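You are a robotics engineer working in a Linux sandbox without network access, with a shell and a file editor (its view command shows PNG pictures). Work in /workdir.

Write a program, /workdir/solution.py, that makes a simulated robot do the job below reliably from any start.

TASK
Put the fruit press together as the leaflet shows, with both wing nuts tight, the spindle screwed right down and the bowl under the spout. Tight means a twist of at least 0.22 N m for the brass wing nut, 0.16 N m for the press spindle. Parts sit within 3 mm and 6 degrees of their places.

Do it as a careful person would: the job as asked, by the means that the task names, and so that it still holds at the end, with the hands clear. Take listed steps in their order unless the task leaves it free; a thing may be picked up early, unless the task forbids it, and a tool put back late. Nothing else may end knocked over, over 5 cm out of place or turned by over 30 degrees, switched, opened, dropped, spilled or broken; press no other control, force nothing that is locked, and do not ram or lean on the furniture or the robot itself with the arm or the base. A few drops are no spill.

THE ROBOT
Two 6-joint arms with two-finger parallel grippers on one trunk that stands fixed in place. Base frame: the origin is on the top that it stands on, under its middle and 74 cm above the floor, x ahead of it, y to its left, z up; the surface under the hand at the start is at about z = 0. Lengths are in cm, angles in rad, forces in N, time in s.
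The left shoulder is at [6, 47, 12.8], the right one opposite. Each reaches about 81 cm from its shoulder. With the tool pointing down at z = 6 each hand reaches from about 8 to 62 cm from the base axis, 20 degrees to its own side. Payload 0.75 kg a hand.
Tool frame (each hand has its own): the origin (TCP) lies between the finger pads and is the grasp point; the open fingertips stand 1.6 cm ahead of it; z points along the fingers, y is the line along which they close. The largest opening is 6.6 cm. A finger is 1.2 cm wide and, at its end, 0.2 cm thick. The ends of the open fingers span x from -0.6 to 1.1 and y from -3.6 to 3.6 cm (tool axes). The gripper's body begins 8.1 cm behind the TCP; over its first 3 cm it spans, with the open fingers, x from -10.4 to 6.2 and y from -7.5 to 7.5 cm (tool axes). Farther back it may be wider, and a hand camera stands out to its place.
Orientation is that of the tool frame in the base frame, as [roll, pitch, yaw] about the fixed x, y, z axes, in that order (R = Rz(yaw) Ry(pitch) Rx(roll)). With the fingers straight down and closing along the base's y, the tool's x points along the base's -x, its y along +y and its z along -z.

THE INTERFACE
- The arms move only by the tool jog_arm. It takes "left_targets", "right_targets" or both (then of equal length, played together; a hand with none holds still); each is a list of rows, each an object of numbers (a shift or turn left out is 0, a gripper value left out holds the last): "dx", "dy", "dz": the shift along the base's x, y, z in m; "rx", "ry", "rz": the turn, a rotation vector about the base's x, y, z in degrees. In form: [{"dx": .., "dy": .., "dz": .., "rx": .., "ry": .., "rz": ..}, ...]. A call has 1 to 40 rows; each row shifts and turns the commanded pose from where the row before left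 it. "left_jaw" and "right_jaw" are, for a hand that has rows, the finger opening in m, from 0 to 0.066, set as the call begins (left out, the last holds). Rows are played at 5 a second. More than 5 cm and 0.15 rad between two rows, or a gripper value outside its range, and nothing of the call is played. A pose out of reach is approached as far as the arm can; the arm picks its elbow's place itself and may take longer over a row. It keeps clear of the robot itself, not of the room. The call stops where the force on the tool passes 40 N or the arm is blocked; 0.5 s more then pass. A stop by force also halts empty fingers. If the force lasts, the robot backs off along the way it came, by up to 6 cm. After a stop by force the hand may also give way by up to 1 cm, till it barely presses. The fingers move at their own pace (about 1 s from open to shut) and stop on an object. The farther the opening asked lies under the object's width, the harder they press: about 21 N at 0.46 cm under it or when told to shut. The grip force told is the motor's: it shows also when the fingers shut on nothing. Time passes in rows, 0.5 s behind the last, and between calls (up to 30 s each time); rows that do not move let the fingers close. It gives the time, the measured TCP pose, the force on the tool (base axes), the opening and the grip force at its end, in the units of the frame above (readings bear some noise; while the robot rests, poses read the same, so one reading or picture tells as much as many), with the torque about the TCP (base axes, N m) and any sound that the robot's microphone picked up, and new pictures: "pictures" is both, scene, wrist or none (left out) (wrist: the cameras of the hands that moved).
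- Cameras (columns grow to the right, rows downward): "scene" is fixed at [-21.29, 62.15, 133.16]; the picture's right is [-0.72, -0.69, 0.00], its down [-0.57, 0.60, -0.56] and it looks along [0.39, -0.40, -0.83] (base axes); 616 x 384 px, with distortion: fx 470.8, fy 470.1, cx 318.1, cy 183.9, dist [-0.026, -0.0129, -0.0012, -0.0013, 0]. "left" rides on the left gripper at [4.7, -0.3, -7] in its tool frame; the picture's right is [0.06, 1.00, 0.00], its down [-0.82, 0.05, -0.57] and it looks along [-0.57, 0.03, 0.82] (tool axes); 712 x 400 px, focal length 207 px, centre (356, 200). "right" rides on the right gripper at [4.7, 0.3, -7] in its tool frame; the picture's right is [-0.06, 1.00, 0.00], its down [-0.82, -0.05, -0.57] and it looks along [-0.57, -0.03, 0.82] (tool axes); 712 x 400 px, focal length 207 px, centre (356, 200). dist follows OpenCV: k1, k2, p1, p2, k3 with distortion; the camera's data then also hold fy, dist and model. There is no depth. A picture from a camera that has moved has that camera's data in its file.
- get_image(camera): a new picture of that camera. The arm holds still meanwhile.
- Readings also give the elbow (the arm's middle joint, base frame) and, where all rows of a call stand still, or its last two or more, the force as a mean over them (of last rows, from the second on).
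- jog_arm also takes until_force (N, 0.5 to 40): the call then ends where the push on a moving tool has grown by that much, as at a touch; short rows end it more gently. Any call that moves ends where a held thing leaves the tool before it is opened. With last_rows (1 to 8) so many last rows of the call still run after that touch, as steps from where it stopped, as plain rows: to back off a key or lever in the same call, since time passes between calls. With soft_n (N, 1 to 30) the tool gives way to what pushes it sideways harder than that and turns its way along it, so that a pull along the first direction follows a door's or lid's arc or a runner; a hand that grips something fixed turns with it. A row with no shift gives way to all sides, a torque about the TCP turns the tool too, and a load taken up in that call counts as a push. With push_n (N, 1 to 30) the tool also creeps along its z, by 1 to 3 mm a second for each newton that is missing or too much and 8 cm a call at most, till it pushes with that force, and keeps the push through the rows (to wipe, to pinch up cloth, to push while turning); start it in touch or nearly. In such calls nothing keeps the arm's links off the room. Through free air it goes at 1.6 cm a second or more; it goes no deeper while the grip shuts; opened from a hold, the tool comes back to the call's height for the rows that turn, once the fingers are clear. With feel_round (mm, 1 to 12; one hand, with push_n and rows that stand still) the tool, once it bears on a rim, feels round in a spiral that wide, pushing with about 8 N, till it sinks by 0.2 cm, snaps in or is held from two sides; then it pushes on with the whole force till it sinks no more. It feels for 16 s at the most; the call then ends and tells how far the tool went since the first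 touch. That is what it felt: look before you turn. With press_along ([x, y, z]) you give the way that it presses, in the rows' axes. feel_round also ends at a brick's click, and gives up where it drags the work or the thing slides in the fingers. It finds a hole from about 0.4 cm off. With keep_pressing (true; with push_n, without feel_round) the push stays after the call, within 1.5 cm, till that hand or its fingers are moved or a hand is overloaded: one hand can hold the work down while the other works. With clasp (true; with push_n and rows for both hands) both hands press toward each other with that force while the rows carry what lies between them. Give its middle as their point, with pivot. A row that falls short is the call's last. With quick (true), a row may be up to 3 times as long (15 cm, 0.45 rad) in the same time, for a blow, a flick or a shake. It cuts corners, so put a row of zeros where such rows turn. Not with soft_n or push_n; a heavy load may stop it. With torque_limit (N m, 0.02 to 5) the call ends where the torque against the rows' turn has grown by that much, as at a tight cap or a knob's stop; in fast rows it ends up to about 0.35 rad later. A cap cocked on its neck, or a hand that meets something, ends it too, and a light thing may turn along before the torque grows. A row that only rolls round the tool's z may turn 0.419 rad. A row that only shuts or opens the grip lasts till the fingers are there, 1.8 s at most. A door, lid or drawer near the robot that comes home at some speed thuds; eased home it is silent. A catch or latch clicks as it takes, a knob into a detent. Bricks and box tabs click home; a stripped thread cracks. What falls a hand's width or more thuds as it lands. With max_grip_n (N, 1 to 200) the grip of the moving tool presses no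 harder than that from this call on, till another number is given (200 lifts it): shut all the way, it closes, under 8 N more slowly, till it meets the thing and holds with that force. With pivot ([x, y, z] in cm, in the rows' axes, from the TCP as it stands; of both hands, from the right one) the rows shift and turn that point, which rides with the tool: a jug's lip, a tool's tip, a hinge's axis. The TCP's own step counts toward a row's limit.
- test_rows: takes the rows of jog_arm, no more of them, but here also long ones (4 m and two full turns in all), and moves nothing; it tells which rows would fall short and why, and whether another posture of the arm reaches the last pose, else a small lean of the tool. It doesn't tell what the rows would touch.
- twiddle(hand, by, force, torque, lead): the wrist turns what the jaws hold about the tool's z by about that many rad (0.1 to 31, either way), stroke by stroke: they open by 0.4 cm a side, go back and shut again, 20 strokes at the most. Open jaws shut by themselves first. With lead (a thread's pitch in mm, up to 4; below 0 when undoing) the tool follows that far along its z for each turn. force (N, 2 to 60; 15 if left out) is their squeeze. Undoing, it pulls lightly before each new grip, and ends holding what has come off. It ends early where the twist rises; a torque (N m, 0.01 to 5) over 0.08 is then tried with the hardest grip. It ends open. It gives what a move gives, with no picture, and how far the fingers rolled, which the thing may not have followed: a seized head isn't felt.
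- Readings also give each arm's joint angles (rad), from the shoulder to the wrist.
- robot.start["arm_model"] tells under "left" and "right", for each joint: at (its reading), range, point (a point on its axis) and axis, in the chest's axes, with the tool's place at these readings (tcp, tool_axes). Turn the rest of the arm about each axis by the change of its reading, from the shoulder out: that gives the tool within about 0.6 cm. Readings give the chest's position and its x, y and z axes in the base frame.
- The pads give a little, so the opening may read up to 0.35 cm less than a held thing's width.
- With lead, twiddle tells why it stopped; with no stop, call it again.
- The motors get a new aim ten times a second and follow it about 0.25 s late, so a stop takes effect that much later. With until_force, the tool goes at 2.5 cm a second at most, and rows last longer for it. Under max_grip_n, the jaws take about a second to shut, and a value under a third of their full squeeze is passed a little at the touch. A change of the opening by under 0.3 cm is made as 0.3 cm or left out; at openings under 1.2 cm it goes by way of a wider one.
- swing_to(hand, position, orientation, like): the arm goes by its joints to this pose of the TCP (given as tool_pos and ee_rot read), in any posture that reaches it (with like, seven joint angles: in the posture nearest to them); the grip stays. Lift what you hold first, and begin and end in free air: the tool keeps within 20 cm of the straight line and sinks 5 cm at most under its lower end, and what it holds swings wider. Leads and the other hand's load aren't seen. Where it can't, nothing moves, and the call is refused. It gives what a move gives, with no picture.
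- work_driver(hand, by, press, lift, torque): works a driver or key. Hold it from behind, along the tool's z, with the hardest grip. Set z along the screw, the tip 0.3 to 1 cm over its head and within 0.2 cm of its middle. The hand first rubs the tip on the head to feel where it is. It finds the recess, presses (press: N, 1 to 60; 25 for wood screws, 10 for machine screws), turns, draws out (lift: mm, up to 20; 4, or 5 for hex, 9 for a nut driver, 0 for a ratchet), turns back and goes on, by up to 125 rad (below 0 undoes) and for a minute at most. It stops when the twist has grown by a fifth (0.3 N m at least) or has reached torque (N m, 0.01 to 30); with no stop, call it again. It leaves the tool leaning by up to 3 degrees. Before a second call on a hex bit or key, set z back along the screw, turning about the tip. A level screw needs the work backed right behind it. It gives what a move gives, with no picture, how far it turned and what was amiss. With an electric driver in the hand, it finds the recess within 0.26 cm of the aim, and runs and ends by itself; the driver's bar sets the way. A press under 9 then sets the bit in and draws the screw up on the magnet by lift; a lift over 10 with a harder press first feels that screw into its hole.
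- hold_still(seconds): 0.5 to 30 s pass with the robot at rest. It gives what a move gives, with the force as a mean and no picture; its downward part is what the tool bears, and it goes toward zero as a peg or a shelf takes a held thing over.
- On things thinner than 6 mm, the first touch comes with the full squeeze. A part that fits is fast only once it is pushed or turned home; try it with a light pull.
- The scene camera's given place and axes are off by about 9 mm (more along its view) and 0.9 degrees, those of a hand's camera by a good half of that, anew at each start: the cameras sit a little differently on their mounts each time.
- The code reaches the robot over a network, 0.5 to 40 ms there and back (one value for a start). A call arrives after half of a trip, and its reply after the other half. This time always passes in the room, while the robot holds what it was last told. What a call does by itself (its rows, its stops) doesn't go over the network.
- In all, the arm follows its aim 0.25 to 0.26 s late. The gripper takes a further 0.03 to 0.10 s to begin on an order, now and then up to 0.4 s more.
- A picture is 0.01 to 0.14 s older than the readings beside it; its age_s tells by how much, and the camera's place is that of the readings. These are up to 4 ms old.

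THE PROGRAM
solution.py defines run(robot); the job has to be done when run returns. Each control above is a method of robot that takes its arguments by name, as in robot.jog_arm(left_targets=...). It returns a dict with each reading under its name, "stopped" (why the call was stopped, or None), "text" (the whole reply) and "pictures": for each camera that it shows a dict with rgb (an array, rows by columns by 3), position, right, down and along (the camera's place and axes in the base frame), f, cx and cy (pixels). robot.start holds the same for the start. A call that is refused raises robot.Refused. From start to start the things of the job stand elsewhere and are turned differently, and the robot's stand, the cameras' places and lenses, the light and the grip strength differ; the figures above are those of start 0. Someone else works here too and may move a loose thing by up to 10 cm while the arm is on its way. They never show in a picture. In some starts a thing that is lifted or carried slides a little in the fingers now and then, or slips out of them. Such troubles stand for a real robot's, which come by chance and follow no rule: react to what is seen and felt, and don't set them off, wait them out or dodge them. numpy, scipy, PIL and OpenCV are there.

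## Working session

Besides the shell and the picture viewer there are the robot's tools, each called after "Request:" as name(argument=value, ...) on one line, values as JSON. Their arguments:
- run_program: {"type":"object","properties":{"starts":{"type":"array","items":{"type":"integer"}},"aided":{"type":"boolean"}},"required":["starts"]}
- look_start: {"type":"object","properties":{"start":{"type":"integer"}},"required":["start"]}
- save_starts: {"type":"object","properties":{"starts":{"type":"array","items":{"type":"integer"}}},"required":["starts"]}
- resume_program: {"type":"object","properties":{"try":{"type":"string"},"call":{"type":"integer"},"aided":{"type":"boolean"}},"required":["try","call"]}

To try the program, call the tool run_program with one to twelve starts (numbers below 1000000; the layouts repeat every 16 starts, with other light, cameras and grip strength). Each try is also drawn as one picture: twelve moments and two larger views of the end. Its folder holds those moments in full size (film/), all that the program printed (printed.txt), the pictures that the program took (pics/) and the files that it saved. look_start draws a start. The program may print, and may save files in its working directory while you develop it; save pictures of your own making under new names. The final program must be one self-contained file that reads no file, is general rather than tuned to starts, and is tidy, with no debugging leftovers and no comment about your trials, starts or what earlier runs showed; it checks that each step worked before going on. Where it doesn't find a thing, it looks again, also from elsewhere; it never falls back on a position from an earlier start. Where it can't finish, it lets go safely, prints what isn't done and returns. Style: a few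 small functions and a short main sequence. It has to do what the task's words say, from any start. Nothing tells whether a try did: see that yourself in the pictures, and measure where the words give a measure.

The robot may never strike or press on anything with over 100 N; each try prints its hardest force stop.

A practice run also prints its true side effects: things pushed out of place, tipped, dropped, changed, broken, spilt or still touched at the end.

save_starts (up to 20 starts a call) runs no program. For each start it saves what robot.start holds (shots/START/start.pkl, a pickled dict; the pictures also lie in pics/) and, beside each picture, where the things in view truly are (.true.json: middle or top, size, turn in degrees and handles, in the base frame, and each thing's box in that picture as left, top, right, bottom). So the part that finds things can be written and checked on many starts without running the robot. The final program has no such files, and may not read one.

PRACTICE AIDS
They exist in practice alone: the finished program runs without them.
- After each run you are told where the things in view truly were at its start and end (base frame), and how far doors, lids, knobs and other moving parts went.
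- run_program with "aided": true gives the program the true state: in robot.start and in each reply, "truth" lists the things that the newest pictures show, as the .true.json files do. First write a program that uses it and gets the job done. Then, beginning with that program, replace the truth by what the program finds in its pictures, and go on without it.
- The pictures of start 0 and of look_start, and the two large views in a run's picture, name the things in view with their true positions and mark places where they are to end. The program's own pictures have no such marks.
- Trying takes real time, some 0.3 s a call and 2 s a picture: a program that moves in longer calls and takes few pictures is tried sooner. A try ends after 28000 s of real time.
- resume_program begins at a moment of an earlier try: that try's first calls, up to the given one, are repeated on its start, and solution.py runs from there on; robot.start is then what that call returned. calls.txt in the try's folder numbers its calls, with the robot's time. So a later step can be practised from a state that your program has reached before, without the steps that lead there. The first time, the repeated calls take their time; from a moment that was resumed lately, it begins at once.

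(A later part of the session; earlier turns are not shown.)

```bash
cd /workdir/dev; cat eye.py parts.py
```

```text
import cv2
import numpy as np
from scipy.spatial.transform import Rotation

# ---------------------------------------------------------------- poses (4 x 4, cm)


def pose(p=(0, 0, 0), R=None):
    T = np.eye(4)
    T[:3, 3] = p
    if R is not None:
        T[:3, :3] = R
    return T


def turn(axis, deg):
    return pose(R=Rotation.from_euler(axis, deg, degrees=True).as_matrix())


def at(x=0.0, y=0.0, z=0.0, yaw=0.0):
    return pose((x, y, z)) @ turn('z', yaw)


def inv(T):
    return pose(-T[:3, :3].T @ T[:3, 3], T[:3, :3].T)


def put(T, pts):
    return np.asarray(pts, float) @ T[:3, :3].T + T[:3, 3]


def nudge(d):
    """The pose of a small step: three shifts and a rotation vector."""
    return pose(d[:3], Rotation.from_rotvec(d[3:]).as_matrix())


def step_of(T):
    return np.r_[T[:3, 3], Rotation.from_matrix(T[:3, :3]).as_rotvec()]


def unit(v):
    return v / (np.linalg.norm(v, axis=-1, keepdims=True) + 1e-12)


def yaw_of(T):
    return np.degrees(np.arctan2(T[1, 0], T[0, 0]))


# ---------------------------------------------------------------- shapes: convex solids and their edges

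ANY, RED, WOOD, BROWN, BLACK, STEEL, BRASS, CLAY, GREEN = range(9)


def ngon(r, n, z, phase=0.0):
    a = np.radians(phase) + np.arange(n) * 2 * np.pi / n
    return np.c_[r * np.cos(a), r * np.sin(a), np.full(n, float(z))]


def solid(low, high, stuff, T=None, smooth=False, hollow=False, body=True, rims=(1, 1), seams=True):
    """The frustum between two polygons. A hollow one is the wall of a hole."""
    low, high = (put(np.eye(4) if T is None else T, p) for p in (low, high))
    n, nxt = len(low), np.roll(np.arange(len(low)), -1)
    side = unit(np.cross(low[nxt] + high[nxt] - low - high, high + high[nxt] - low - low[nxt]))
    up = unit(np.cross(high, high[nxt]).sum(0))
    down = -unit(np.cross(low, low[nxt]).sum(0))
    planes = np.r_[np.c_[side, (side * low).sum(1)], [[*up, up @ high[0]], [*down, down @ low[0]]]]
    side = -side if hollow else side
    groups = [(rims[0], low, low[nxt], side, np.tile(down, (n, 1)), 1),
              (rims[1], high, high[nxt], side, np.tile(up, (n, 1)), 1),
              (seams, low[nxt], high[nxt], side, side[nxt], not smooth)]
    edges = [np.c_[a, b, f, g, np.full(n, sharp), np.full(n, stuff)] for on, a, b, f, g, sharp in groups if on]
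    return [dict(edges=np.vstack(edges + [np.zeros((0, 14))]), stuff=stuff, corners=np.r_[low, high],
                 planes=planes if body and not hollow else None)]


def box(sx, sy, z0, z1, stuff, T=None, **kw):
    c = np.array([[1, -1], [1, 1], [-1, 1], [-1, -1]]) * [sx / 2, sy / 2]
    return solid(np.c_[c, [z0] * 4], np.c_[c, [z1] * 4], stuff, T, **kw)


def rod(r0, r1, z0, z1, stuff, T=None, n=24, **kw):
    return solid(ngon(r0, n, z0), ngon(r1, n, z1), stuff, T, smooth=True, **kw)


def ring(r_in, r_out, z0, z1, stuff, n=24, phase=0.0, T=None, smooth=True, rims=(1, 1)):
    i0, i1, o0, o1 = (ngon(r, n, z, phase) for r in (r_in, r_out) for z in (z0, z1))
    parts = solid(o0, o1, stuff, T, smooth, body=False, rims=rims)
    parts += solid(i0, i1, stuff, T, hollow=True, seams=False, rims=rims)
    for k in range(n):
        low, high = ([i[k - 1], o[k - 1], o[k], i[k]] for i, o in ((i0, o0), (i1, o1)))
        parts += solid(low, high, stuff, T, rims=(0, 0), seams=False)
    return parts


class Shape:
    def __init__(self, parts):
        self.edges = np.vstack([p['edges'] for p in parts])
        self.corners = np.vstack([p['corners'] for p in parts])
        self.solids = [p for p in parts if p['planes'] is not None]
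        self.planes = np.tile([0.0, 0, 0, 1], (len(self.solids), max(len(p['planes']) for p in self.solids), 1))
        for row, p in zip(self.planes, self.solids):
            row[:len(p['planes'])] = p['planes']
        self.stuff = np.array([p['stuff'] for p in self.solids])
        self.centres = np.array([(p['corners'].min(0) + p['corners'].max(0)) / 2 for p in self.solids])
        self.radii = np.array([np.linalg.norm(p['corners'] - c, axis=1).max()
                               for p, c in zip(self.solids, self.centres)])

    def cast(self, eye, rays):
        """Distance and stuff of the first solid along each unit ray."""
        far, stuff = np.full(len(rays), 1e3), np.zeros(len(rays), int)
        to = self.centres - eye
        along = rays @ to.T
        i, k = np.nonzero(((to * to).sum(1) - along ** 2 < self.radii ** 2) & (along > -self.radii))
        slope = np.einsum('pkj,pj->pk', self.planes[k, :, :3], rays[i])
        t = (self.planes[:, :, 3] - self.planes[:, :, :3] @ eye)[k] / np.where(abs(slope) < 1e-9, 1e-9, slope)
        enter = np.where(slope < -1e-9, t, 0).max(1, initial=0)
        hit = enter < np.where(slope < -1e-9, 1e3, t).min(1, initial=1e3)
        order = np.argsort(-enter[hit])
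        far[i[hit][order]], stuff[i[hit][order]] = enter[hit][order], self.stuff[k[hit][order]]
        return far, stuff


# ---------------------------------------------------------------- pictures

TINTS = [  # stuff, weight, mean and spread of the tint against the table's
    (RED, 1, (1.55, 0.1, -1.0), (0.3, 0.11, 0.6)),
    (WOOD, 1, (0.42, -0.3, -0.1), (0.06, 0.08, 0.35)),
    (WOOD, 0.4, (0.54, -0.5, -1.1), (0.08, 0.12, 0.5)),
    (BROWN, 1, (0.7, -0.36, -0.8), (0.09, 0.14, 0.5)),
    (BROWN, 0.3, (0.52, -0.1, -0.4), (0.1, 0.1, 0.3)),
    (BLACK, 1, (0.16, 0.14, -1.7), (0.08, 0.1, 0.55)),
    (STEEL, 0.7, (0.17, 0.1, -0.2), (0.08, 0.12, 0.55)),
    (BRASS, 0.7, (0.44, -0.7, -0.7), (0.13, 0.25, 0.75)),
    (CLAY, 0.7, (0.65, -0.25, -0.2), (0.22, 0.2, 0.45)),
    (GREEN, 2, (0.0, 0.0, -0.1), (0.05, 0.06, 0.4))]
TINT_LOW, TINT_STEP = np.array([-0.4, -1.6, -3.0]), np.array([0.035, 0.035, 0.065])


def chance_table():
    tint = np.moveaxis(np.mgrid[:64, :64, :64], 0, -1) * TINT_STEP + TINT_LOW
    like = np.zeros((64, 64, 64, 9))
    for stuff, weight, mean, spread in TINTS:
        like[..., stuff] += weight / np.prod(spread) * (1 + (((tint - mean) / spread) ** 2).sum(-1) / 8) ** -5.5
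    return (255 * (like / like.max(-1, keepdims=True)) ** 0.6).astype(np.uint8)


CHANCES = chance_table()


class View:
    """A picture with the pose T of its camera (right, down, along) in the base frame."""

    def __init__(self, picture):
        self.rgb = cv2.GaussianBlur(np.asarray(picture['rgb'], np.float32), (0, 0), 0.6)
        axes = Rotation.from_matrix(np.array([picture[k] for k in ('right', 'down', 'along')], float).T)
        self.T = pose(picture['position'], axes.as_matrix())
        self.f = np.array([picture['f'], picture.get('fy', picture['f'])])
        self.c = np.array([picture['cx'], picture['cy']]) - 0.5
        self.dist = picture.get('dist', (0, 0))[:2]
        self.size = np.array(self.rgb.shape[1::-1])
        self.blind = np.zeros(self.rgb.shape[:2], np.uint8)
        self.stuff = None

    def tints(self):
        """Red and blue against green, and brightness, all as logarithms."""
        log = np.log(self.rgb + 8)
        return np.stack([log[..., 0] - log[..., 1], log[..., 2] - log[..., 1], log.mean(-1)], -1)

    def paint(self, green):
        """Give each pixel its chances (0 to 255) of being each stuff, by its tint against the table's."""
        cell = np.clip(np.rint((self.tints() - green - TINT_LOW) / TINT_STEP), 0, 63).astype(int)
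        self.stuff = CHANCES[cell[..., 0], cell[..., 1], cell[..., 2]]

    def chance(self, uv, stuff=slice(None)):
        u, v = np.moveaxis(np.clip(np.rint(uv), 0, self.size - 1).astype(int), -1, 0)
        return self.stuff[v, u, stuff] / np.float32(255)

    def pixels(self, pts):
        """Where points of the base frame show; far outside if they lie behind the camera."""
        p = put(inv(self.T), pts)
        xy = np.clip(p[..., :2] / np.maximum(p[..., 2:], 1e-3), -50, 50)
        r2 = np.minimum((xy * xy).sum(-1, keepdims=True), 1.5)
        return xy * (1 + self.dist[0] * r2 + self.dist[1] * r2 * r2) * self.f + self.c

    def rays(self, uv):
        xy = (uv - self.c) / self.f
        r2 = (xy * xy).sum(-1, keepdims=True)
        xy = xy / (1 + self.dist[0] * r2 + self.dist[1] * r2 * r2)
        return unit(np.concatenate([xy, np.ones_like(r2)], -1)) @ self.T[:3, :3].T

    def shows(self, uv, margin=3):
        inside = ((uv >= margin) & (uv <= self.size - 1 - margin)).all(-1)
        u, v = np.moveaxis(np.clip(np.rint(uv), 0, self.size - 1).astype(int), -1, 0)
        return inside & (self.blind[v, u] == 0)

    def cast(self, bodies, rays):
        far, stuff = np.full(len(rays), 1e3), np.zeros(len(rays), int)
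        for shape, T in bodies:
            d, s = shape.cast(put(inv(T), self.T[:3, 3]), rays @ T[:3, :3])
            stuff, far = np.where(d < far, s, stuff), np.minimum(d, far)
        return far, stuff


def sample(image, uv):
    maps = uv.reshape(len(uv), -1, 2).astype(np.float32)
    out = cv2.remap(image, maps[..., 0], maps[..., 1], cv2.INTER_LINEAR, borderMode=cv2.BORDER_REPLICATE)
    return out.reshape(uv.shape[:-1] + image.shape[2:])


def outline(view, shape, T, others=(), gap=4.0):
    """Points on the edges of a shape that the view should show, with the stuff on both their sides."""
    eye = put(inv(T), view.T[:3, 3])
    e = shape.edges
    a, b = e[:, 0:3], e[:, 3:6]
    front = [((eye - a) * e[:, k:k + 3]).sum(1) > 0 for k in (6, 9)]
    index = np.nonzero(np.where(e[:, 12] > 0, front[0] | front[1], front[0] ^ front[1]))[0]
    span = np.linalg.norm(np.cross(unit(a - eye), unit(b - eye))[index], axis=1) * view.f[0]
    count = np.where(span > 1.5, np.ceil(span / gap), 0).astype(int)
    share = (np.arange(count.sum()) - np.repeat(count.cumsum() - count, count) + 0.5) / np.repeat(count, count)
    index = np.repeat(index, count)
    near, far = (np.linalg.norm(end - eye, axis=1)[index] for end in (a, b))
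    share = share * near / (share * near + (1 - share) * far)
    local = a[index] + share[:, None] * (b - a)[index]
    pts = put(T, local)
    uv = view.pixels(pts)
    bodies = [(shape, T), *others]
    keep = np.nonzero(view.shows(uv))[0]
    to = pts[keep] - view.T[:3, 3]
    keep = keep[view.cast(bodies, unit(to))[0] > np.linalg.norm(to, axis=1) - 0.08]
    index, share, local, pts, uv = (x[keep] for x in (index, share, local, pts, uv))
    along = unit(view.pixels(pts + 0.01 * unit((b - a)[index]) @ T[:3, :3].T) - uv)
    normal = along[:, ::-1] * [1, -1]
    sides = view.cast(bodies, view.rays(np.r_[uv - 1.2 * normal, uv + 1.2 * normal]))[1].reshape(2, -1).T
    return dict(index=index, share=share, local=local, uv=uv, normal=normal, sides=sides,
                own=e[index, 13].astype(int))


def find_edges(view, line, reach):
    """For each outline point, the offsets along its normal and the merits of the three likeliest edges."""
    steps = np.arange(-reach - 3, reach + 4.0)
    uv = line['uv'][:, None] + steps[None, :, None] * line['normal'][:, None]
    along = line['normal'][:, None, ::-1] * [1, -1]
    colour = sum(sample(view.rgb, uv + k * along) for k in (-1.2, 0, 1.2)) / 3
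    slope = np.linalg.norm(colour[:, 2:] - colour[:, :-2], axis=2)[:, 1:-1]
    left, mid, right = slope[:, :-2], slope[:, 1:-1], slope[:, 2:]
    offset = steps[3:-3] + 0.5 * (left - right) / np.minimum(left + right - 2 * mid, -1e-6)
    contrast = (mid / (np.linalg.norm(colour[:, 3:-3], axis=2) + 60)) ** 2
    merit = contrast / (contrast + 0.1 ** 2) * (mid > left) * (mid >= right) * view.shows(uv[:, 3:-3])
    merit = merit * agreement(view, line, uv)
    best = np.argsort(-merit, axis=1)[:, :3]
    merit = np.take_along_axis(merit, best, 1)
    return np.where(merit > 0, np.take_along_axis(offset, best, 1), 0), merit


def match(offset, merit, moved, blur):
    """The weighted misfit of each outline point, which has moved along its normal since the search."""
    miss = offset - moved[:, None]
    like = merit * np.exp(-0.5 * (miss / blur) ** 2)
    total = like.sum(1)
    return (like * miss).sum(1) / (total + 1e-9), total / (total + 0.25)


def agreement(view, line, uv):
    """How well the colours on both sides of each candidate edge suit the stuff that should lie there."""
    chance = np.ones((len(uv), uv.shape[1] - 6))
    for stuff, beside in zip(line['sides'].T, (uv[:, 1:-5], uv[:, 5:-1])):
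        known = stuff[:, None] != ANY
        p = view.chance(beside, np.where(stuff == ANY, line['own'], stuff)[:, None])
        chance *= np.where(known, 0.2 + 0.8 * np.sqrt(p), 1 - 0.6 * p)
    return chance


def adjust(terms, x, sigma, reaches, centre=0.0):
    """Fit the numbers x to the pictures' edges, held to centre by their spread sigma.

    terms(x) lists (view, camera pose, shape, its pose, other bodies). Returns x, and for each term the count of
    outline points and of those that found an edge."""
    x, sigma = np.array(x, float), np.asarray(sigma, float)
    for reach in reaches:
        now = terms(x)
        nearby = [terms(x + 1e-3 * sigma * e) for e in np.eye(len(x))]
        found, tally = [], np.zeros((len(now), 2))
        for k, (view, camera, shape, T, others) in enumerate(now):
            view.T = camera
            line = outline(view, shape, T, others)
            if len(line['uv']) < 4:
                continue
            pts = put(T, line['local'])
            pull = np.stack([((view.pixels(pts + 1e-3 * e) - line['uv']) * line['normal']).sum(1)
                             for e in np.eye(3)], 1) / 1e-3 @ T[:3, :3]
            steps = np.array([inv(T) @ camera @ inv(n[k][1]) @ n[k][3] for n in nearby])
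            steps = np.c_[steps[:, :3, 3], (steps[:, [2, 0, 1], [1, 2, 0]] - steps[:, [1, 2, 0], [2, 0, 1]]) / 2]
            found.append((k, np.c_[pull, np.cross(line['local'], pull)] @ steps.T / 1e-3, *find_edges(view, line, reach)))
        step, blur = np.zeros(len(x)), max(0.8, reach / 3)
        for _ in range(6):
            H, g = np.eye(len(x)), (centre - x) / sigma - step
            for k, J, offset, merit in found:
                miss, weight = match(offset, merit, J @ step, blur)
                tally[k] = len(weight), weight.sum()
                weight = weight / blur ** 2 / (1 + len(weight) / 300)
                H, g = H + J.T @ (J * weight[:, None]), g + J.T @ (weight * miss)
            step += np.linalg.solve(H, g)
        x += step * sigma
    for view, camera, *_ in terms(x):
        view.T = camera
    return x, tally
from eye import *

# ---------------------------------------------------------------- the parts, each standing on its own origin

BOARD, FLOOR, POCKET_TOP, POCKET_RING = 1.32, 6.4, 7.76, 6.81
POST, SHOULDER, STUD_TOP, MAT = 11.81, 16.51, 19.24, -12.78
OCTAGON = 1 / np.cos(np.pi / 8)


def press_solids():
    s = box(26.33, 27.76, 0, BOARD, BROWN, at(-3.255))
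    s += rod(3.03, 3.03, 1.2, BOARD + 0.02, WOOD, at(MAT), n=32, rims=(0, 1))
    s += ring(8.69, 9.22, FLOOR, 7.4, RED, n=32, rims=(0, 1)) + rod(9.19, 9.22, 5.55, FLOOR, RED, n=32, rims=(1, 0))
    s += box(2.71, 2.18, 5.65, 5.9, RED, at(-10.245))
    for side in (-1, 1):
        for k in range(8):
            pocket = at(yaw=22.5 + 45 * k) @ at(POCKET_RING)
            s += box(0.38, 3.35, FLOOR, POCKET_TOP, RED, pocket @ at(side * 0.88))
            s += box(1.28, 0.38, FLOOR, POCKET_TOP, RED, pocket @ at(0, side * 2.42))
        post = at(0, side * POST)
        s += rod(0.8, 0.8, 3, SHOULDER, STEEL, post) + rod(0.36, 0.36, SHOULDER, STUD_TOP, STEEL, post, 16, rims=(0, 1))
        s += rod(1.35, 1.47, BOARD, 2, RED, post, rims=(1, 0)) + rod(1.47, 0.95, 2, 3, RED, post, rims=(0, 0))
        s += box(2, 2.5, 6.2, 6.44, RED, at(0, side * 10.15)) + box(2.71, 0.35, 5.9, 6.94, RED, at(-10.245, side * 1.01))
        for x in (-15.03, 8.52):
            s += rod(0.47, 0.47, 1.2, 1.54, STEEL, at(x, side * 12.49), 12, rims=(0, 1), seams=False)
    return s


def bore(r, z0, z1, stuff, T=None, n=12):
    return rod(r, r, z0, z1 + 0.01, stuff, T, n, hollow=True, rims=(0, 1), seams=False)


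def both(make):
    return make(np.eye(4)) + make(turn('z', 180))


WING = np.array([[0.86, 0.21], [2.23, 1.09], [2.23, 2.08], [1.41, 2.08], [0.86, 1.19]])
SLOTS = [at(x, y, 0.6) for x in (-6, -2, 2, 6) for y in (-3.3, 3.3)]
SOLIDS = dict(
    press=press_solids(),
    grid=box(10.6, 1.38, 0.69, 1.56, WOOD) + both(lambda T: box(6.97, 1.38, 0.69, 1.56, WOOD, T @ at(0, 3.41))
                                                  + box(1.16, 8.8, 0, 0.69, WOOD, T @ at(2.41))),
    plate=rod(5.8, 5.8, 0, 1.17, WOOD, n=40) + rod(1.57, 1.57, 1.17, 3.8, RED),
    block=box(4.47, 4.47, 0.04, 2.38, BROWN),
    stave=box(1.2, 4.4, 0.12, 7.88, WOOD),
    hoop=ring(6.7 * OCTAGON, 7.85 * OCTAGON, 1.4, 1.7, BLACK, 8, 22.5, smooth=False)
    + ring(7.5 * OCTAGON, 7.85 * OCTAGON, 0, 1.4, BLACK, 8, 22.5, smooth=False, rims=(1, 0)),
    beam=box(27, 3, 0, 1.35, RED) + rod(1.45, 1.45, 1.35, 2.2, BRASS) + bore(0.89, 1.35, 2.2, BRASS, n=24)
    + both(lambda T: bore(0.46, 0, 1.35, RED, T @ at(POST))),
    nut=rod(0.92, 0.92, 0, 1.17, BRASS, n=20) + bore(0.43, 0, 1.17, BRASS)
    + both(lambda T: solid(np.c_[WING, [-0.25] * 5], np.c_[WING, [0.25] * 5], BRASS, T @ turn('x', 90))),
    spindle=rod(0.7, 0.7, 0, 4.95, STEEL, n=16, rims=(1, 0)) + rod(1.1, 1.1, 4.95, 7, STEEL)
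    + rod(1.1, 0.9, 7, 7.2, STEEL, rims=(0, 1)) + rod(0.6, 0.6, -4.2, 4.2, BLACK, at(z=6.2) @ turn('y', 90), 16),
    bowl=rod(2.03, 2.63, 0, 0.87, CLAY, rims=(1, 0)) + rod(2.63, 2.77, 0.87, 1.98, CLAY, rims=(0, 0))
    + rod(2.77, 2.8, 1.98, 3.3, CLAY, rims=(0, 1)) + rod(2.51, 2.51, 3, 3.31, STEEL, rims=(0, 1), seams=False),
    rack=box(17, 13.25, 0, 2.2, WOOD),
    stand=box(6, 6, 0, 3, WOOD) + box(1.6, 1.6, 0, 3.01, WOOD, hollow=True, rims=(0, 1), seams=False))
SOLIDS['leaflet'] = sum((box(18 - k / 2, 43, 0, k + 1, STEEL, at(9 + k / 4)) for k in range(27)), [])
SOLIDS['page'] = box(0.05, 42, 0, 29.7, STEEL, turn('y', 27))
SOLIDS['mast'] = rod(5, 5, 0, 150, BLACK, n=12) + both(lambda T: rod(9, 9, 0, 16, BLACK, at(4) @ T @ at(0, 47), 12))
SOLIDS['sheet'] = box(18, 42, 0, 0.3, STEEL, at(9))
SOLIDS['staves'] = SOLIDS['rack'] + sum((box(1.2, 4.4, 1.6, 8, WOOD, T) for T in SLOTS), [])
SHAPES = {name: Shape(solids) for name, solids in SOLIDS.items()}
TABLE = (Shape(box(400, 400, -1, 0, GREEN)), np.eye(4))


def seats(period, x=0.0, y=0.0, z=0.0, yaw=0.0):
    return [at(x, y, z, yaw + turned) for turned in range(0, 360, period)]


PLACES = dict(  # in the order of the leaflet: for each part its like poses in the press's frame
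    grid=[seats(180, z=FLOOR, yaw=90)], plate=[seats(15, z=8)], block=[seats(90, z=11.8)],
    stave=[[at(yaw=22.5 + 45 * k) @ T for T in seats(180, POCKET_RING, z=FLOOR)] for k in range(8)],
    hoop=[seats(45, z=13, yaw=22.5)], beam=[seats(180, z=SHOULDER, yaw=90)],
    nut=[seats(15, y=side * POST, z=18.65) for side in (-1, 1)], spindle=[seats(15, z=18.3)],
    bowl=[seats(15, MAT, z=BOARD)])

FINGER_TIP = np.array([[0.85, 0.02, 1.54], [0.85, 0.06, 1.54], [-0.29, 0.06, 1.54], [-0.29, 0.02, 1.54]])
FINGER_ROOT = np.array([[1.84, 0.42, -3], [1.84, 1.83, -3], [-1.77, 1.88, -3], [-1.77, 0.42, -3]])


def fingers(width):
    sections = [[((s + [0, width / 2, 0]) * [1, side, 1])[::side] for s in (FINGER_ROOT, FINGER_TIP)] for side in (1, -1)]
    return Shape(sum((solid(root, tip, BLACK, rims=(0, 1)) for root, tip in sections), []))


class Thing:
    def __init__(self, kind, T):
        self.kind, self.shape, self.T = kind, SHAPES[kind], T
        self.placed = False

    @property
    def body(self):
        return self.shape, self.T

    @property
    def middle(self):
        return put(self.T, (self.shape.corners.min(0) + self.shape.corners.max(0)) / 2)

    def covers(self, p):
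        """Whether a point lies over or under this thing's bulk."""
        hull = cv2.convexHull(put(self.T, self.shape.corners)[:, :2].astype(np.float32))
        return cv2.pointPolygonTest(hull, (float(p[0]), float(p[1])), True) > -0.4
```

```bash
cd /workdir/dev; cat arm.py sight.py
```

```text
import copy
from parts import *

# ---------------------------------------------------------------- the arms

DOWN = pose(R=np.diag([-1.0, 1, -1]))
UPPER, CRANK = np.hypot(5.955, 30), np.arctan2(5.955, 30)
FORE, HAND, REACH = 30.0, 19.97, 59.7
LOW, HIGH = np.array([-2.9, -1.3, 0.3, -2.4, 0.2, -2.95]), np.array([2.9, 1.17, 2.75, 2.4, 2.14, 2.95])
BAND = np.radians([0.28, 0.5, 0.45, 0.1, 0.06, 0.3])
CAL_SIGMA = np.r_[np.radians([0.7, 0.8, 0.8, 3.5, 3.5, 3.5]), 0.3, 0.3, 0.5, [0.006] * 3, 1, 1, 1, 0.01, 0.01]


def spin(axis, a):
    """Turns about y (1) or z (2) by an array of angles."""
    T = np.tile(np.eye(4), np.shape(a) + (1, 1))
    i, j = (axis + 1) % 3, (axis + 2) % 3
    T[..., i, i] = T[..., j, j] = np.cos(a)
    T[..., j, i], T[..., i, j] = np.sin(a), -np.sin(a)
    return T


def aimed(p, yaw, tilt=0.0):
    """The tool at p with its camera facing yaw, the fingers leaning that way by tilt."""
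    return at(*p, yaw) @ turn('y', -tilt) @ DOWN


def links(shoulder, q):
    """The frames of the upper arm, the forearm and the tool."""
    q = np.moveaxis(q, -1, 0)
    upper = pose(shoulder) @ spin(2, q[0]) @ spin(1, q[1])
    fore = upper @ at(5.955, 0, 30) @ spin(1, q[2])
    return upper, fore, fore @ at(z=FORE) @ spin(2, q[3]) @ spin(1, q[4]) @ spin(2, q[5]) @ at(z=HAND)


def joints(shoulder, T):
    """The joint angles for tool poses; the arm is straight where they lie too far."""
    w = np.moveaxis(T[..., :3, 3] - HAND * T[..., :3, 2] - shoulder, -1, 0)
    out = np.hypot(w[0], w[1])
    bend = np.arccos(np.clip((out ** 2 + w[2] ** 2 - UPPER ** 2 - FORE ** 2) / (2 * UPPER * FORE), -1, 1))
    waist = np.arctan2(w[1], w[0])
    lift = np.arctan2(out, w[2]) - np.arctan2(FORE * np.sin(bend), UPPER + FORE * np.cos(bend))
    M = spin(1, -lift - bend) @ spin(2, -waist) @ T
    return np.stack([waist, lift - CRANK, bend + CRANK, np.arctan2(M[..., 1, 2], M[..., 0, 2]),
                     np.arccos(np.clip(M[..., 2, 2], -1, 1)), np.arctan2(M[..., 2, 1], -M[..., 2, 0])], -1)


def span(q):
    return np.sqrt(UPPER ** 2 + FORE ** 2 + 2 * UPPER * FORE * np.cos(q[..., 2] - CRANK))


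def reachable(q, spare=0.0):
    return (q > LOW).all(-1) & (q < HIGH).all(-1) & (span(q) < REACH - spare)


class Mishap(Exception):
    """Something went otherwise than planned."""


class Link:
    """The robot with its newest reply."""

    def __init__(self, robot):
        self.robot, self.reply = robot, robot.start

    def call(self, control, **arguments):
        self.reply = getattr(self.robot, control)(**arguments)
        return self.reply


class Arm:
    """One arm. Its readings are corrected by cal: joint offsets, camera mount, base shift and sag."""

    def __init__(self, link, name):
        start = link.reply
        self.link, self.name, self.side = link, name, 1 if name == 'left' else -1
        self.shoulder = np.add(start['chest position'], start['arm_model'][name]['point'][1])
        self.mount = inv(self.reading()) @ View(start['pictures'][name]).T
        self.cal, self.slack = np.zeros(len(CAL_SIGMA)), np.zeros(6)
        self.aim = pose(self.reading()[:3, 3]) @ DOWN
        self.held = self.grip = self.grasp = self.origin = None
        self.greens = []

    def reading(self):
        turned = Rotation.from_euler('xyz', self.link.reply[self.name + '_ee_rot'])
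        return pose(self.link.reply[self.name + '_tool_pos'], turned.as_matrix())

    @property
    def q(self):
        return joints(self.shoulder, self.reading())

    @property
    def width(self):
        return self.link.reply[self.name + '_gripper_width']

    @property
    def holds(self):
        return self.width > 0.5

    @property
    def force(self):
        return np.array(self.link.reply[self.name + '_force'])

    @property
    def tool(self):
        return self.place(self.q)

    def error(self, q, cal):
        fore = np.sin(q[..., 1] + q[..., 2])
        sag = np.zeros(q.shape)
        sag[..., 1], sag[..., 2] = cal[15] * (np.sin(q[..., 1] + CRANK) + 0.7 * fore - 1), cal[16] * (fore - 1)
        return cal[:6] + sag

    def place(self, q, cal=None):
        """Where the tool truly is at these joint readings."""
        cal = self.cal if cal is None else cal
        return links(self.shoulder + cal[12:15], q + self.error(q, cal))[2]

    def camera(self, q, cal=None):
        cal = self.cal if cal is None else cal
        return self.place(q, cal) @ self.mount @ nudge(cal[6:12])

    def solve(self, T):
        """The joint readings at which the tool is truly at T."""
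        q = joints(self.shoulder + self.cal[12:15], T)
        return q - self.error(q, self.cal)

    def look(self):
        self.play([], pictures='wrist')
        return self.view()

    def view(self):
        """The picture of the newest reply."""
        view = View(self.link.reply['pictures'][self.name])
        view.arm, view.q, view.width = self, self.q, self.width
        tint = view.tints()[::4, ::4]
        table = (abs(tint[..., 0] + tint[..., 1] + 0.35) < 0.1) & (abs(tint[..., 0] + 0.11) < 0.17) & (tint[..., 2] > 4)
        if table.sum() > 500:
            self.greens.append(np.median(tint[table], 0))
        view.paint(np.median(self.greens or [(-0.11, -0.25, 4.9)], 0))
        self.mask(view)
        return view

    def mask(self, view):
        """Blind a view where the fingers show."""
        view.T, blind = self.mount @ nudge(self.cal[6:12]), np.zeros_like(view.blind)
        bulge = np.array([[x, y, z] for x, z in ((1.9, -3), (-2.4, -5.3), (-2.6, -6.8)) for y in (0.5, 14)])
        for side in (-1, 1):
            for section in (FINGER_TIP, bulge):
                uv = view.pixels((np.r_[FINGER_ROOT, section] + [0, view.width / 2, 0]) * [1, side, 1])
                cv2.fillConvexPoly(blind, cv2.convexHull(np.rint(uv).astype(np.int32)), 1)
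        view.T, view.blind = self.camera(view.q), cv2.dilate(blind, np.ones((7, 7), np.uint8))

    def play(self, path, hold=1, jaw=None, **options):
        """Run through joint readings, one a row, leading each joint by its friction's dead band."""
        slack, run, aims = self.slack, np.zeros(6), [self.q + self.slack]
        droop = np.clip(joints(self.shoulder, self.aim) - aims[0], -0.08, 0.08)
        for q, last in zip(path, [self.q, *path]):
            slack = np.clip(slack + 25 * (q - last), -BAND, BAND)
            run = np.where(run * (q - last) < 0, 0, run) + q - last
            aims.append(q + slack)
        poses = links(self.shoulder, np.array(aims) + droop)[2]
        rows = []
        for a, b in zip(poses, poses[1:]):
            shift, turned = b[:3, 3] - a[:3, 3], step_of(b @ inv(a))[3:]
            n = int(max(np.linalg.norm(shift) / 4.9, np.linalg.norm(turned) / 0.148)) + 1
            rows += [dict(zip(('dx', 'dy', 'dz', 'rx', 'ry', 'rz'),
                              np.r_[shift / 100 / n, np.degrees(turned) / n].tolist()))] * n
        rows += [{}] * hold
        if jaw is not None:
            options[self.name + '_jaw'] = float(np.clip(jaw, 0, 6.6)) / 100
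        for k in range(0, len(rows), 40):
            if self.link.call('jog_arm', **{self.name + '_targets': rows[k:k + 40]}, **options)['stopped']:
                self.slack, self.aim = slack, links(self.shoulder, self.q + slack + droop)[2]
                return self.link.reply['stopped']
        self.slack = np.where(abs(run) > 1.5 * BAND, slack, np.clip(aims[-1] - self.q, -BAND, BAND))
        self.aim = poses[-1]

    def spaced(self, way, pace):
        """Points along a way in joint space, one a row, with a gentle start and end."""
        way = np.array(way)
        fine = np.vstack([np.linspace(a, b, 12, endpoint=False) for a, b in zip(way, way[1:])] + [way[-1:]])
        T = links(self.shoulder, fine)[2]
        turned = Rotation.from_matrix(T[1:, :3, :3] @ T[:-1, :3, :3].transpose(0, 2, 1)).magnitude()
        length = np.r_[0, np.maximum(np.linalg.norm(np.diff(T[:, :3, 3], axis=0), axis=1) / pace,
                                     turned / min(0.13, 0.05 * pace)).cumsum()]
        n = int(length[-1]) + 1
        steps = np.minimum(1, 0.4 * np.minimum(np.arange(n + 2) + 1, n + 2 - np.arange(n + 2))) if n > 2 else np.ones(n)
        marks = steps.cumsum() / steps.sum() * length[-1]
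        return np.array([np.interp(marks, length, column) for column in fine.T]).T

    def sweep(self, way, pace=4.0, **options):
        return self.play(self.spaced([self.q, *way], pace), **options)

    def line(self, T, start=None):
        """The joint readings along a straight line to T."""
        start = self.tool if start is None else start
        shift, turned = T[:3, 3] - start[:3, 3], step_of(T @ inv(start))[3:]
        n = int(max(np.linalg.norm(shift) / 0.7, np.linalg.norm(turned) / 0.08)) + 1
        return self.solve(np.array([pose(start[:3, 3] + s * shift, nudge(np.r_[0, 0, 0, s * turned])[:3, :3]
                                         @ start[:3, :3]) for s in np.linspace(0, 1, n + 1)[1:]]))

    def slide(self, T, pace=1.0, **options):
        return self.sweep(self.line(T), pace, **options)

    def settle(self, T, point=(0, 0, 1.2), within=0.05, tries=4, lever=3):
        """Creep till a point of the tool is where T has it, sparing joints that would have to turn round."""
        def miss(q):
            now = self.place(q)
            return np.r_[(put(T, point) - put(now, point)) * [1, 1, 0.3], step_of(T @ inv(now))[3:] * [3, 3, lever]]

        for _ in range(tries):
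            q, wish = self.q, self.solve(T) - self.q
            if np.linalg.norm(miss(q)[:3]) < within and abs(wish).max() < 0.012:
                break
            free = (wish * self.slack > 0) | (abs(wish) > BAND)
            free[3:5] = True
            slopes = np.array([miss(q) - miss(q + 1e-4 * e) for e in np.eye(6)[free]]).T / 1e-4
            step = np.zeros(6)
            step[free] = np.linalg.solve(slopes.T @ slopes + np.eye(free.sum()), slopes.T @ miss(q))
            self.play([q + step * ((step * self.slack > 0) | (abs(wish) > BAND) | (BAND < 0.002))], hold=2)
        return np.linalg.norm(miss(self.q)[:3])
from arm import *
from scipy.optimize import least_squares

# ---------------------------------------------------------------- finding things


class Chart:
    """What views show of level planes over a window of the table, as seen from above."""

    def __init__(self, views, xs, ys, cell=0.3):
        self.views, self.cell, self.layers = views, cell, {}
        self.xy = np.moveaxis(np.mgrid[xs[0]:xs[1]:cell, ys[0]:ys[1]:cell], 0, -1)

    def layer(self, z):
        """The mean and the highest chances of each stuff at height z, and how well it was seen."""
        if z not in self.layers:
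            pts = np.dstack([self.xy, np.full(self.xy.shape[:2], z)]).reshape(-1, 3)
            total, top, seen = np.zeros((len(pts), 9), np.float32), np.zeros((len(pts), 9), np.float32), np.zeros(len(pts))
            for view in self.views:
                uv, far = view.pixels(pts), np.linalg.norm(pts - view.T[:3, 3], axis=1)
                k = np.nonzero(view.shows(uv) & (far < 2.6 * (view.T[2, 3] - z)))[0]
                chance, weight = view.chance(uv[k]), (view.T[2, 3] - z) ** 2 * (6 / far[k]) ** 4
                total[k] += chance * weight[:, None]
                top[k], seen[k] = np.maximum(top[k], chance), seen[k] + weight
            mean = (total + 0.003) / (seen[:, None] + 0.01)
            self.layers[z] = [a.reshape(*self.xy.shape[:2], -1).astype(np.float32) for a in (mean, top, seen)]
        return self.layers[z]

    def stencil(self, shape, rest):
        """The heights and stuffs of a thing's upper faces, and a margin round it."""
        n = int((np.linalg.norm(put(rest, shape.corners)[:, :2], axis=1).max() + 2) / self.cell)
        xy = np.mgrid[-n:n + 1, -n:n + 1].reshape(2, -1).T * self.cell
        eye, rays = np.array([0, 0, 800.0]), unit(np.c_[xy, np.full(len(xy), -800)])
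        far, stuff = shape.cast(put(inv(rest), eye), rays @ rest[:3, :3])
        z, stuff = np.rint(800 + far * rays[:, 2] - 0.3).reshape(2 * n + 1, -1) + 0.3, stuff.reshape(2 * n + 1, -1)
        gap = cv2.distanceTransform((stuff == ANY).astype(np.uint8), cv2.DIST_L2, 3) * self.cell
        patches = [(h, s, (z == h) & (stuff == s)) for h, s in set(zip(z[stuff > 0], stuff[stuff > 0]))]
        return patches, (gap > 0.4) & (gap < 1.6)

    def search(self, shape, rest, yaws, count=3, around=(GREEN,), ground=0.0):
        """The likeliest poses of a thing that lies as in rest, with their scores."""
        patches, margin = self.stencil(shape, rest)
        shares = np.sqrt([p[2].sum() for p in patches])
        free = self.layer(ground)[1][..., around].max(-1)
        best, heading = np.zeros(free.shape), np.zeros(free.shape)
        for yaw in yaws:
            M = cv2.getRotationMatrix2D((len(margin) // 2,) * 2, yaw, 1)

            def cover(image, patch):
                patch = cv2.warpAffine(patch.astype(np.float32), M, margin.shape)
                return cv2.filter2D(image, -1, patch / patch.sum(), borderType=cv2.BORDER_CONSTANT)

            own = sum(share * np.sqrt(abs(cover(self.layer(z)[0][..., stuff], patch)))
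                      for share, (z, stuff, patch) in zip(shares / shares.sum(), patches))
            score = own ** 2 * (0.15 + 0.85 * cover(free, margin) ** 2)
            heading, best = np.where(score > best, yaw, heading), np.maximum(score, best)
        found = []
        for _ in range(count):
            i = np.unravel_index(best.argmax(), best.shape)
            found.append((best[i], at(*self.xy[i], 0, heading[i]) @ rest))
            best[np.linalg.norm(self.xy - self.xy[i], axis=2) < 3] = 0
        return found


def on_table(T, x):
    """T shifted over the table and turned about its upright."""
    return pose(T[:3, 3] + [x[0], x[1], 0], spin(2, x[2])[:3, :3] @ T[:3, :3])


def finger_terms(views, cals):
    terms = []
    for view in views:
        if not hasattr(view, 'bare'):
            view.bare, view.fingers = copy.copy(view), fingers(view.width)
            view.bare.blind = np.zeros_like(view.blind)
        terms.append((view.bare, view.arm.mount @ nudge(cals[view.arm][6:12]), view.fingers, np.eye(4), ()))
    return terms


def fit_mount(arm, views):
    """Find how the camera sits on the gripper from the outlines of the fingers."""
    def terms(x):
        return finger_terms(views, {arm: np.r_[np.zeros(6), x]})

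    arm.cal[6:12], tally = adjust(terms, arm.cal[6:12], CAL_SIGMA[6:12], (24, 16, 10, 6, 4, 3))
    for view in views:
        arm.mask(view)
    return tally[:, 1].sum() / tally[:, 0].sum()


def find_press(arms, views):
    """The rough pose of the press, and the arms' joint offsets that make all views agree on it."""
    marks = np.array([[0, 0, 7], [MAT, 0, BOARD], [-5, POST, BOARD], [-5, -POST, BOARD]])
    sights = []
    for view in views:
        chart = Chart([view], (5, 80), (-50, 50), 0.6)
        score, T = chart.search(SHAPES['press'], np.eye(4), range(-60, 61, 5), 1, (GREEN, RED))[0]
        uv = view.pixels(put(T, marks))
        if view.shows(uv[:2]).all() and view.chance(uv[:2], [RED, WOOD]).min() > 0.3:
            sights.append((view, uv, T, score))
    if any(sum(s[0].arm is arm for s in sights) < 1 for arm in arms):
        return None
    start = np.median([[*T[:2, 3], np.radians(yaw_of(T))] for _, _, T, _ in sights], 0)

    def misses(x):
        out = [(x[3:] / np.tile(CAL_SIGMA[:6], 2))]
        for view, uv, _, score in sights:
            k = 3 + 6 * arms.index(view.arm)
            view.T = view.arm.camera(view.q, np.r_[x[k:k + 6], view.arm.cal[6:]])
            out.append((view.pixels(put(on_table(np.eye(4), x), marks)) - uv).ravel() / 6)
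        return np.concatenate(out)

    x = least_squares(misses, np.r_[start, np.zeros(12)], loss='soft_l1', x_scale='jac').x
    for k, arm in enumerate(arms):
        arm.cal[:6] = x[3 + 6 * k:9 + 6 * k]
    return on_table(np.eye(4), x)


def calibrate(arms, views, things, reaches):
    """Fit the arms' errors and the places of things to all views at once."""
    n = len(CAL_SIGMA)
    pairs = [(view, k) for view in views for k, thing in enumerate(things)
             if np.linalg.norm(thing.T[:3, 3] - view.T[:3, 3]) < 55]
    hands = [view for arm in arms for view in [v for v in views if v.arm is arm][:4]]

    def terms(x):
        cals = {arm: x[k * n:(k + 1) * n] for k, arm in enumerate(arms)}
        bodies = [(thing.shape, on_table(thing.T, d)) for thing, d in zip(things, x[2 * n:].reshape(-1, 3))]
        cameras = {view: view.arm.camera(view.q, cals[view.arm]) for view in views}
        return [(view, cameras[view], *bodies[k], [TABLE, *bodies[:k], *bodies[k + 1:]])
                for view, k in pairs] + finger_terms(hands, cals)

    x = np.concatenate([arm.cal for arm in arms] + [np.zeros(3 * len(things))])
    x, tally = adjust(terms, x, np.r_[CAL_SIGMA, CAL_SIGMA, np.tile([3, 3, 0.2], len(things))], reaches)
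    for k, arm in enumerate(arms):
        arm.cal = x[k * n:(k + 1) * n]
    for view in views:
        view.arm.mask(view)
    for thing, d in zip(things, x[2 * n:].reshape(-1, 3)):
        thing.T = on_table(thing.T, d)
    return tally[:len(pairs), 1].sum() / tally[:len(pairs), 0].sum()


def fit(views, shape, T, sigma, others=(), pivot=None, reaches=(8, 5, 3, 3)):
    """A pose refined within sigma (along and about the axes of pivot), and the share of its edges that were seen."""
    pivot = pose(put(T, shape.corners.mean(0))) if pivot is None else pivot
    cameras, rest = [view.T for view in views], inv(pivot) @ T

    def terms(x):
        return [(view, camera, shape, pivot @ nudge(x) @ rest, [TABLE, *others]) for view, camera in zip(views, cameras)]

    x, tally = adjust(terms, np.zeros(6), sigma, reaches)
    return pivot @ nudge(x) @ rest, tally[:, 1].sum() / (tally[:, 0].sum() + 3)


def nearest(views, p, count=4):
    seeing = [view for view in views if view.shows(view.pixels(p), 8)]
    return sorted(seeing, key=lambda view: np.linalg.norm(view.T[:3, 3] - p))[:count]


UPRIGHT, LYING = np.eye(4), at(-4, 0, 1.1) @ turn('y', 90) @ turn('z', 90)
RESTS = dict(  # how each thing may rest, the turn after which it looks the same, and the step of the search
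    staves=[(UPRIGHT, 180, 5)], stave=[(UPRIGHT, 180, 10)],
    stand=[(UPRIGHT, 90, 10)], grid=[(UPRIGHT, 180, 10)], plate=[(UPRIGHT, 1, 1)],
    block=[(UPRIGHT, 90, 10)], hoop=[(UPRIGHT, 45, 5)], beam=[(UPRIGHT, 180, 3)], nut=[(UPRIGHT, 180, 15)],
    bowl=[(UPRIGHT, 1, 1)], spindle=[(LYING, 360, 10), (UPRIGHT, 180, 10)])
ON_TABLE = (1, 1, 0.001, 0.0001, 0.0001, 0.2)


def find(kind, chart, known):
    """The best sighting of a thing that isn't among the known ones, or None."""
    best, merit = None, 0.1
    others = [thing.body for thing in known]
    for rest, period, step in RESTS[kind]:
        around = (GREEN, WOOD) if kind == 'spindle' else (GREEN,)
        for score, T in chart.search(SHAPES[kind], rest, range(0, period, step), 6, around):
            thing = Thing(kind, T)
            if any(k.covers(thing.middle) for k in known if k.kind != 'stand'):
                continue
            sigma = (1, 1, 0.001, 0.03, 0.03, 0.2) if kind == 'spindle' else ON_TABLE
            thing.T, support = fit(nearest(chart.views, thing.middle), thing.shape, T, sigma, others)
            if support > 0.36 and score * support ** 2 > merit:
                best, merit = thing, score * support ** 2
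    return best


def table_extent(views):
    """The spans of the green table top in x and y."""
    chart = Chart(views, (-10, 95), (-95, 95), 0.6)
    green = cv2.erode((chart.layer(0.0)[1][..., GREEN] > 0.95).astype(np.uint8), np.ones((7, 7), np.uint8))
    xy = chart.xy[(green.sum(1) > 20)[:, None] & (green.sum(0) > 12)]
    return np.c_[xy.min(0) - 1.8, xy.max(0) + 1.8]


def find_leaflet(chart):
    """The pose of the leaflet's foot."""
    T = chart.search(SHAPES['sheet'], UPRIGHT, range(-30, 31, 2), 1)[0][1]
    views = nearest(chart.views, T[:3, 3], 5)
    fits = [fit(views, SHAPES['page'], T @ at(0, y), (1.5, 3, 0.001, 0.0001, 0.03, 0.06), pivot=T @ at(0, y),
                reaches=(20, 12, 6, 3)) for y in range(-12, 13, 4)]
    T = max(fits, key=lambda found: found[1])[0]
    return at(*T[:2, 3], 0, yaw_of(T))
```

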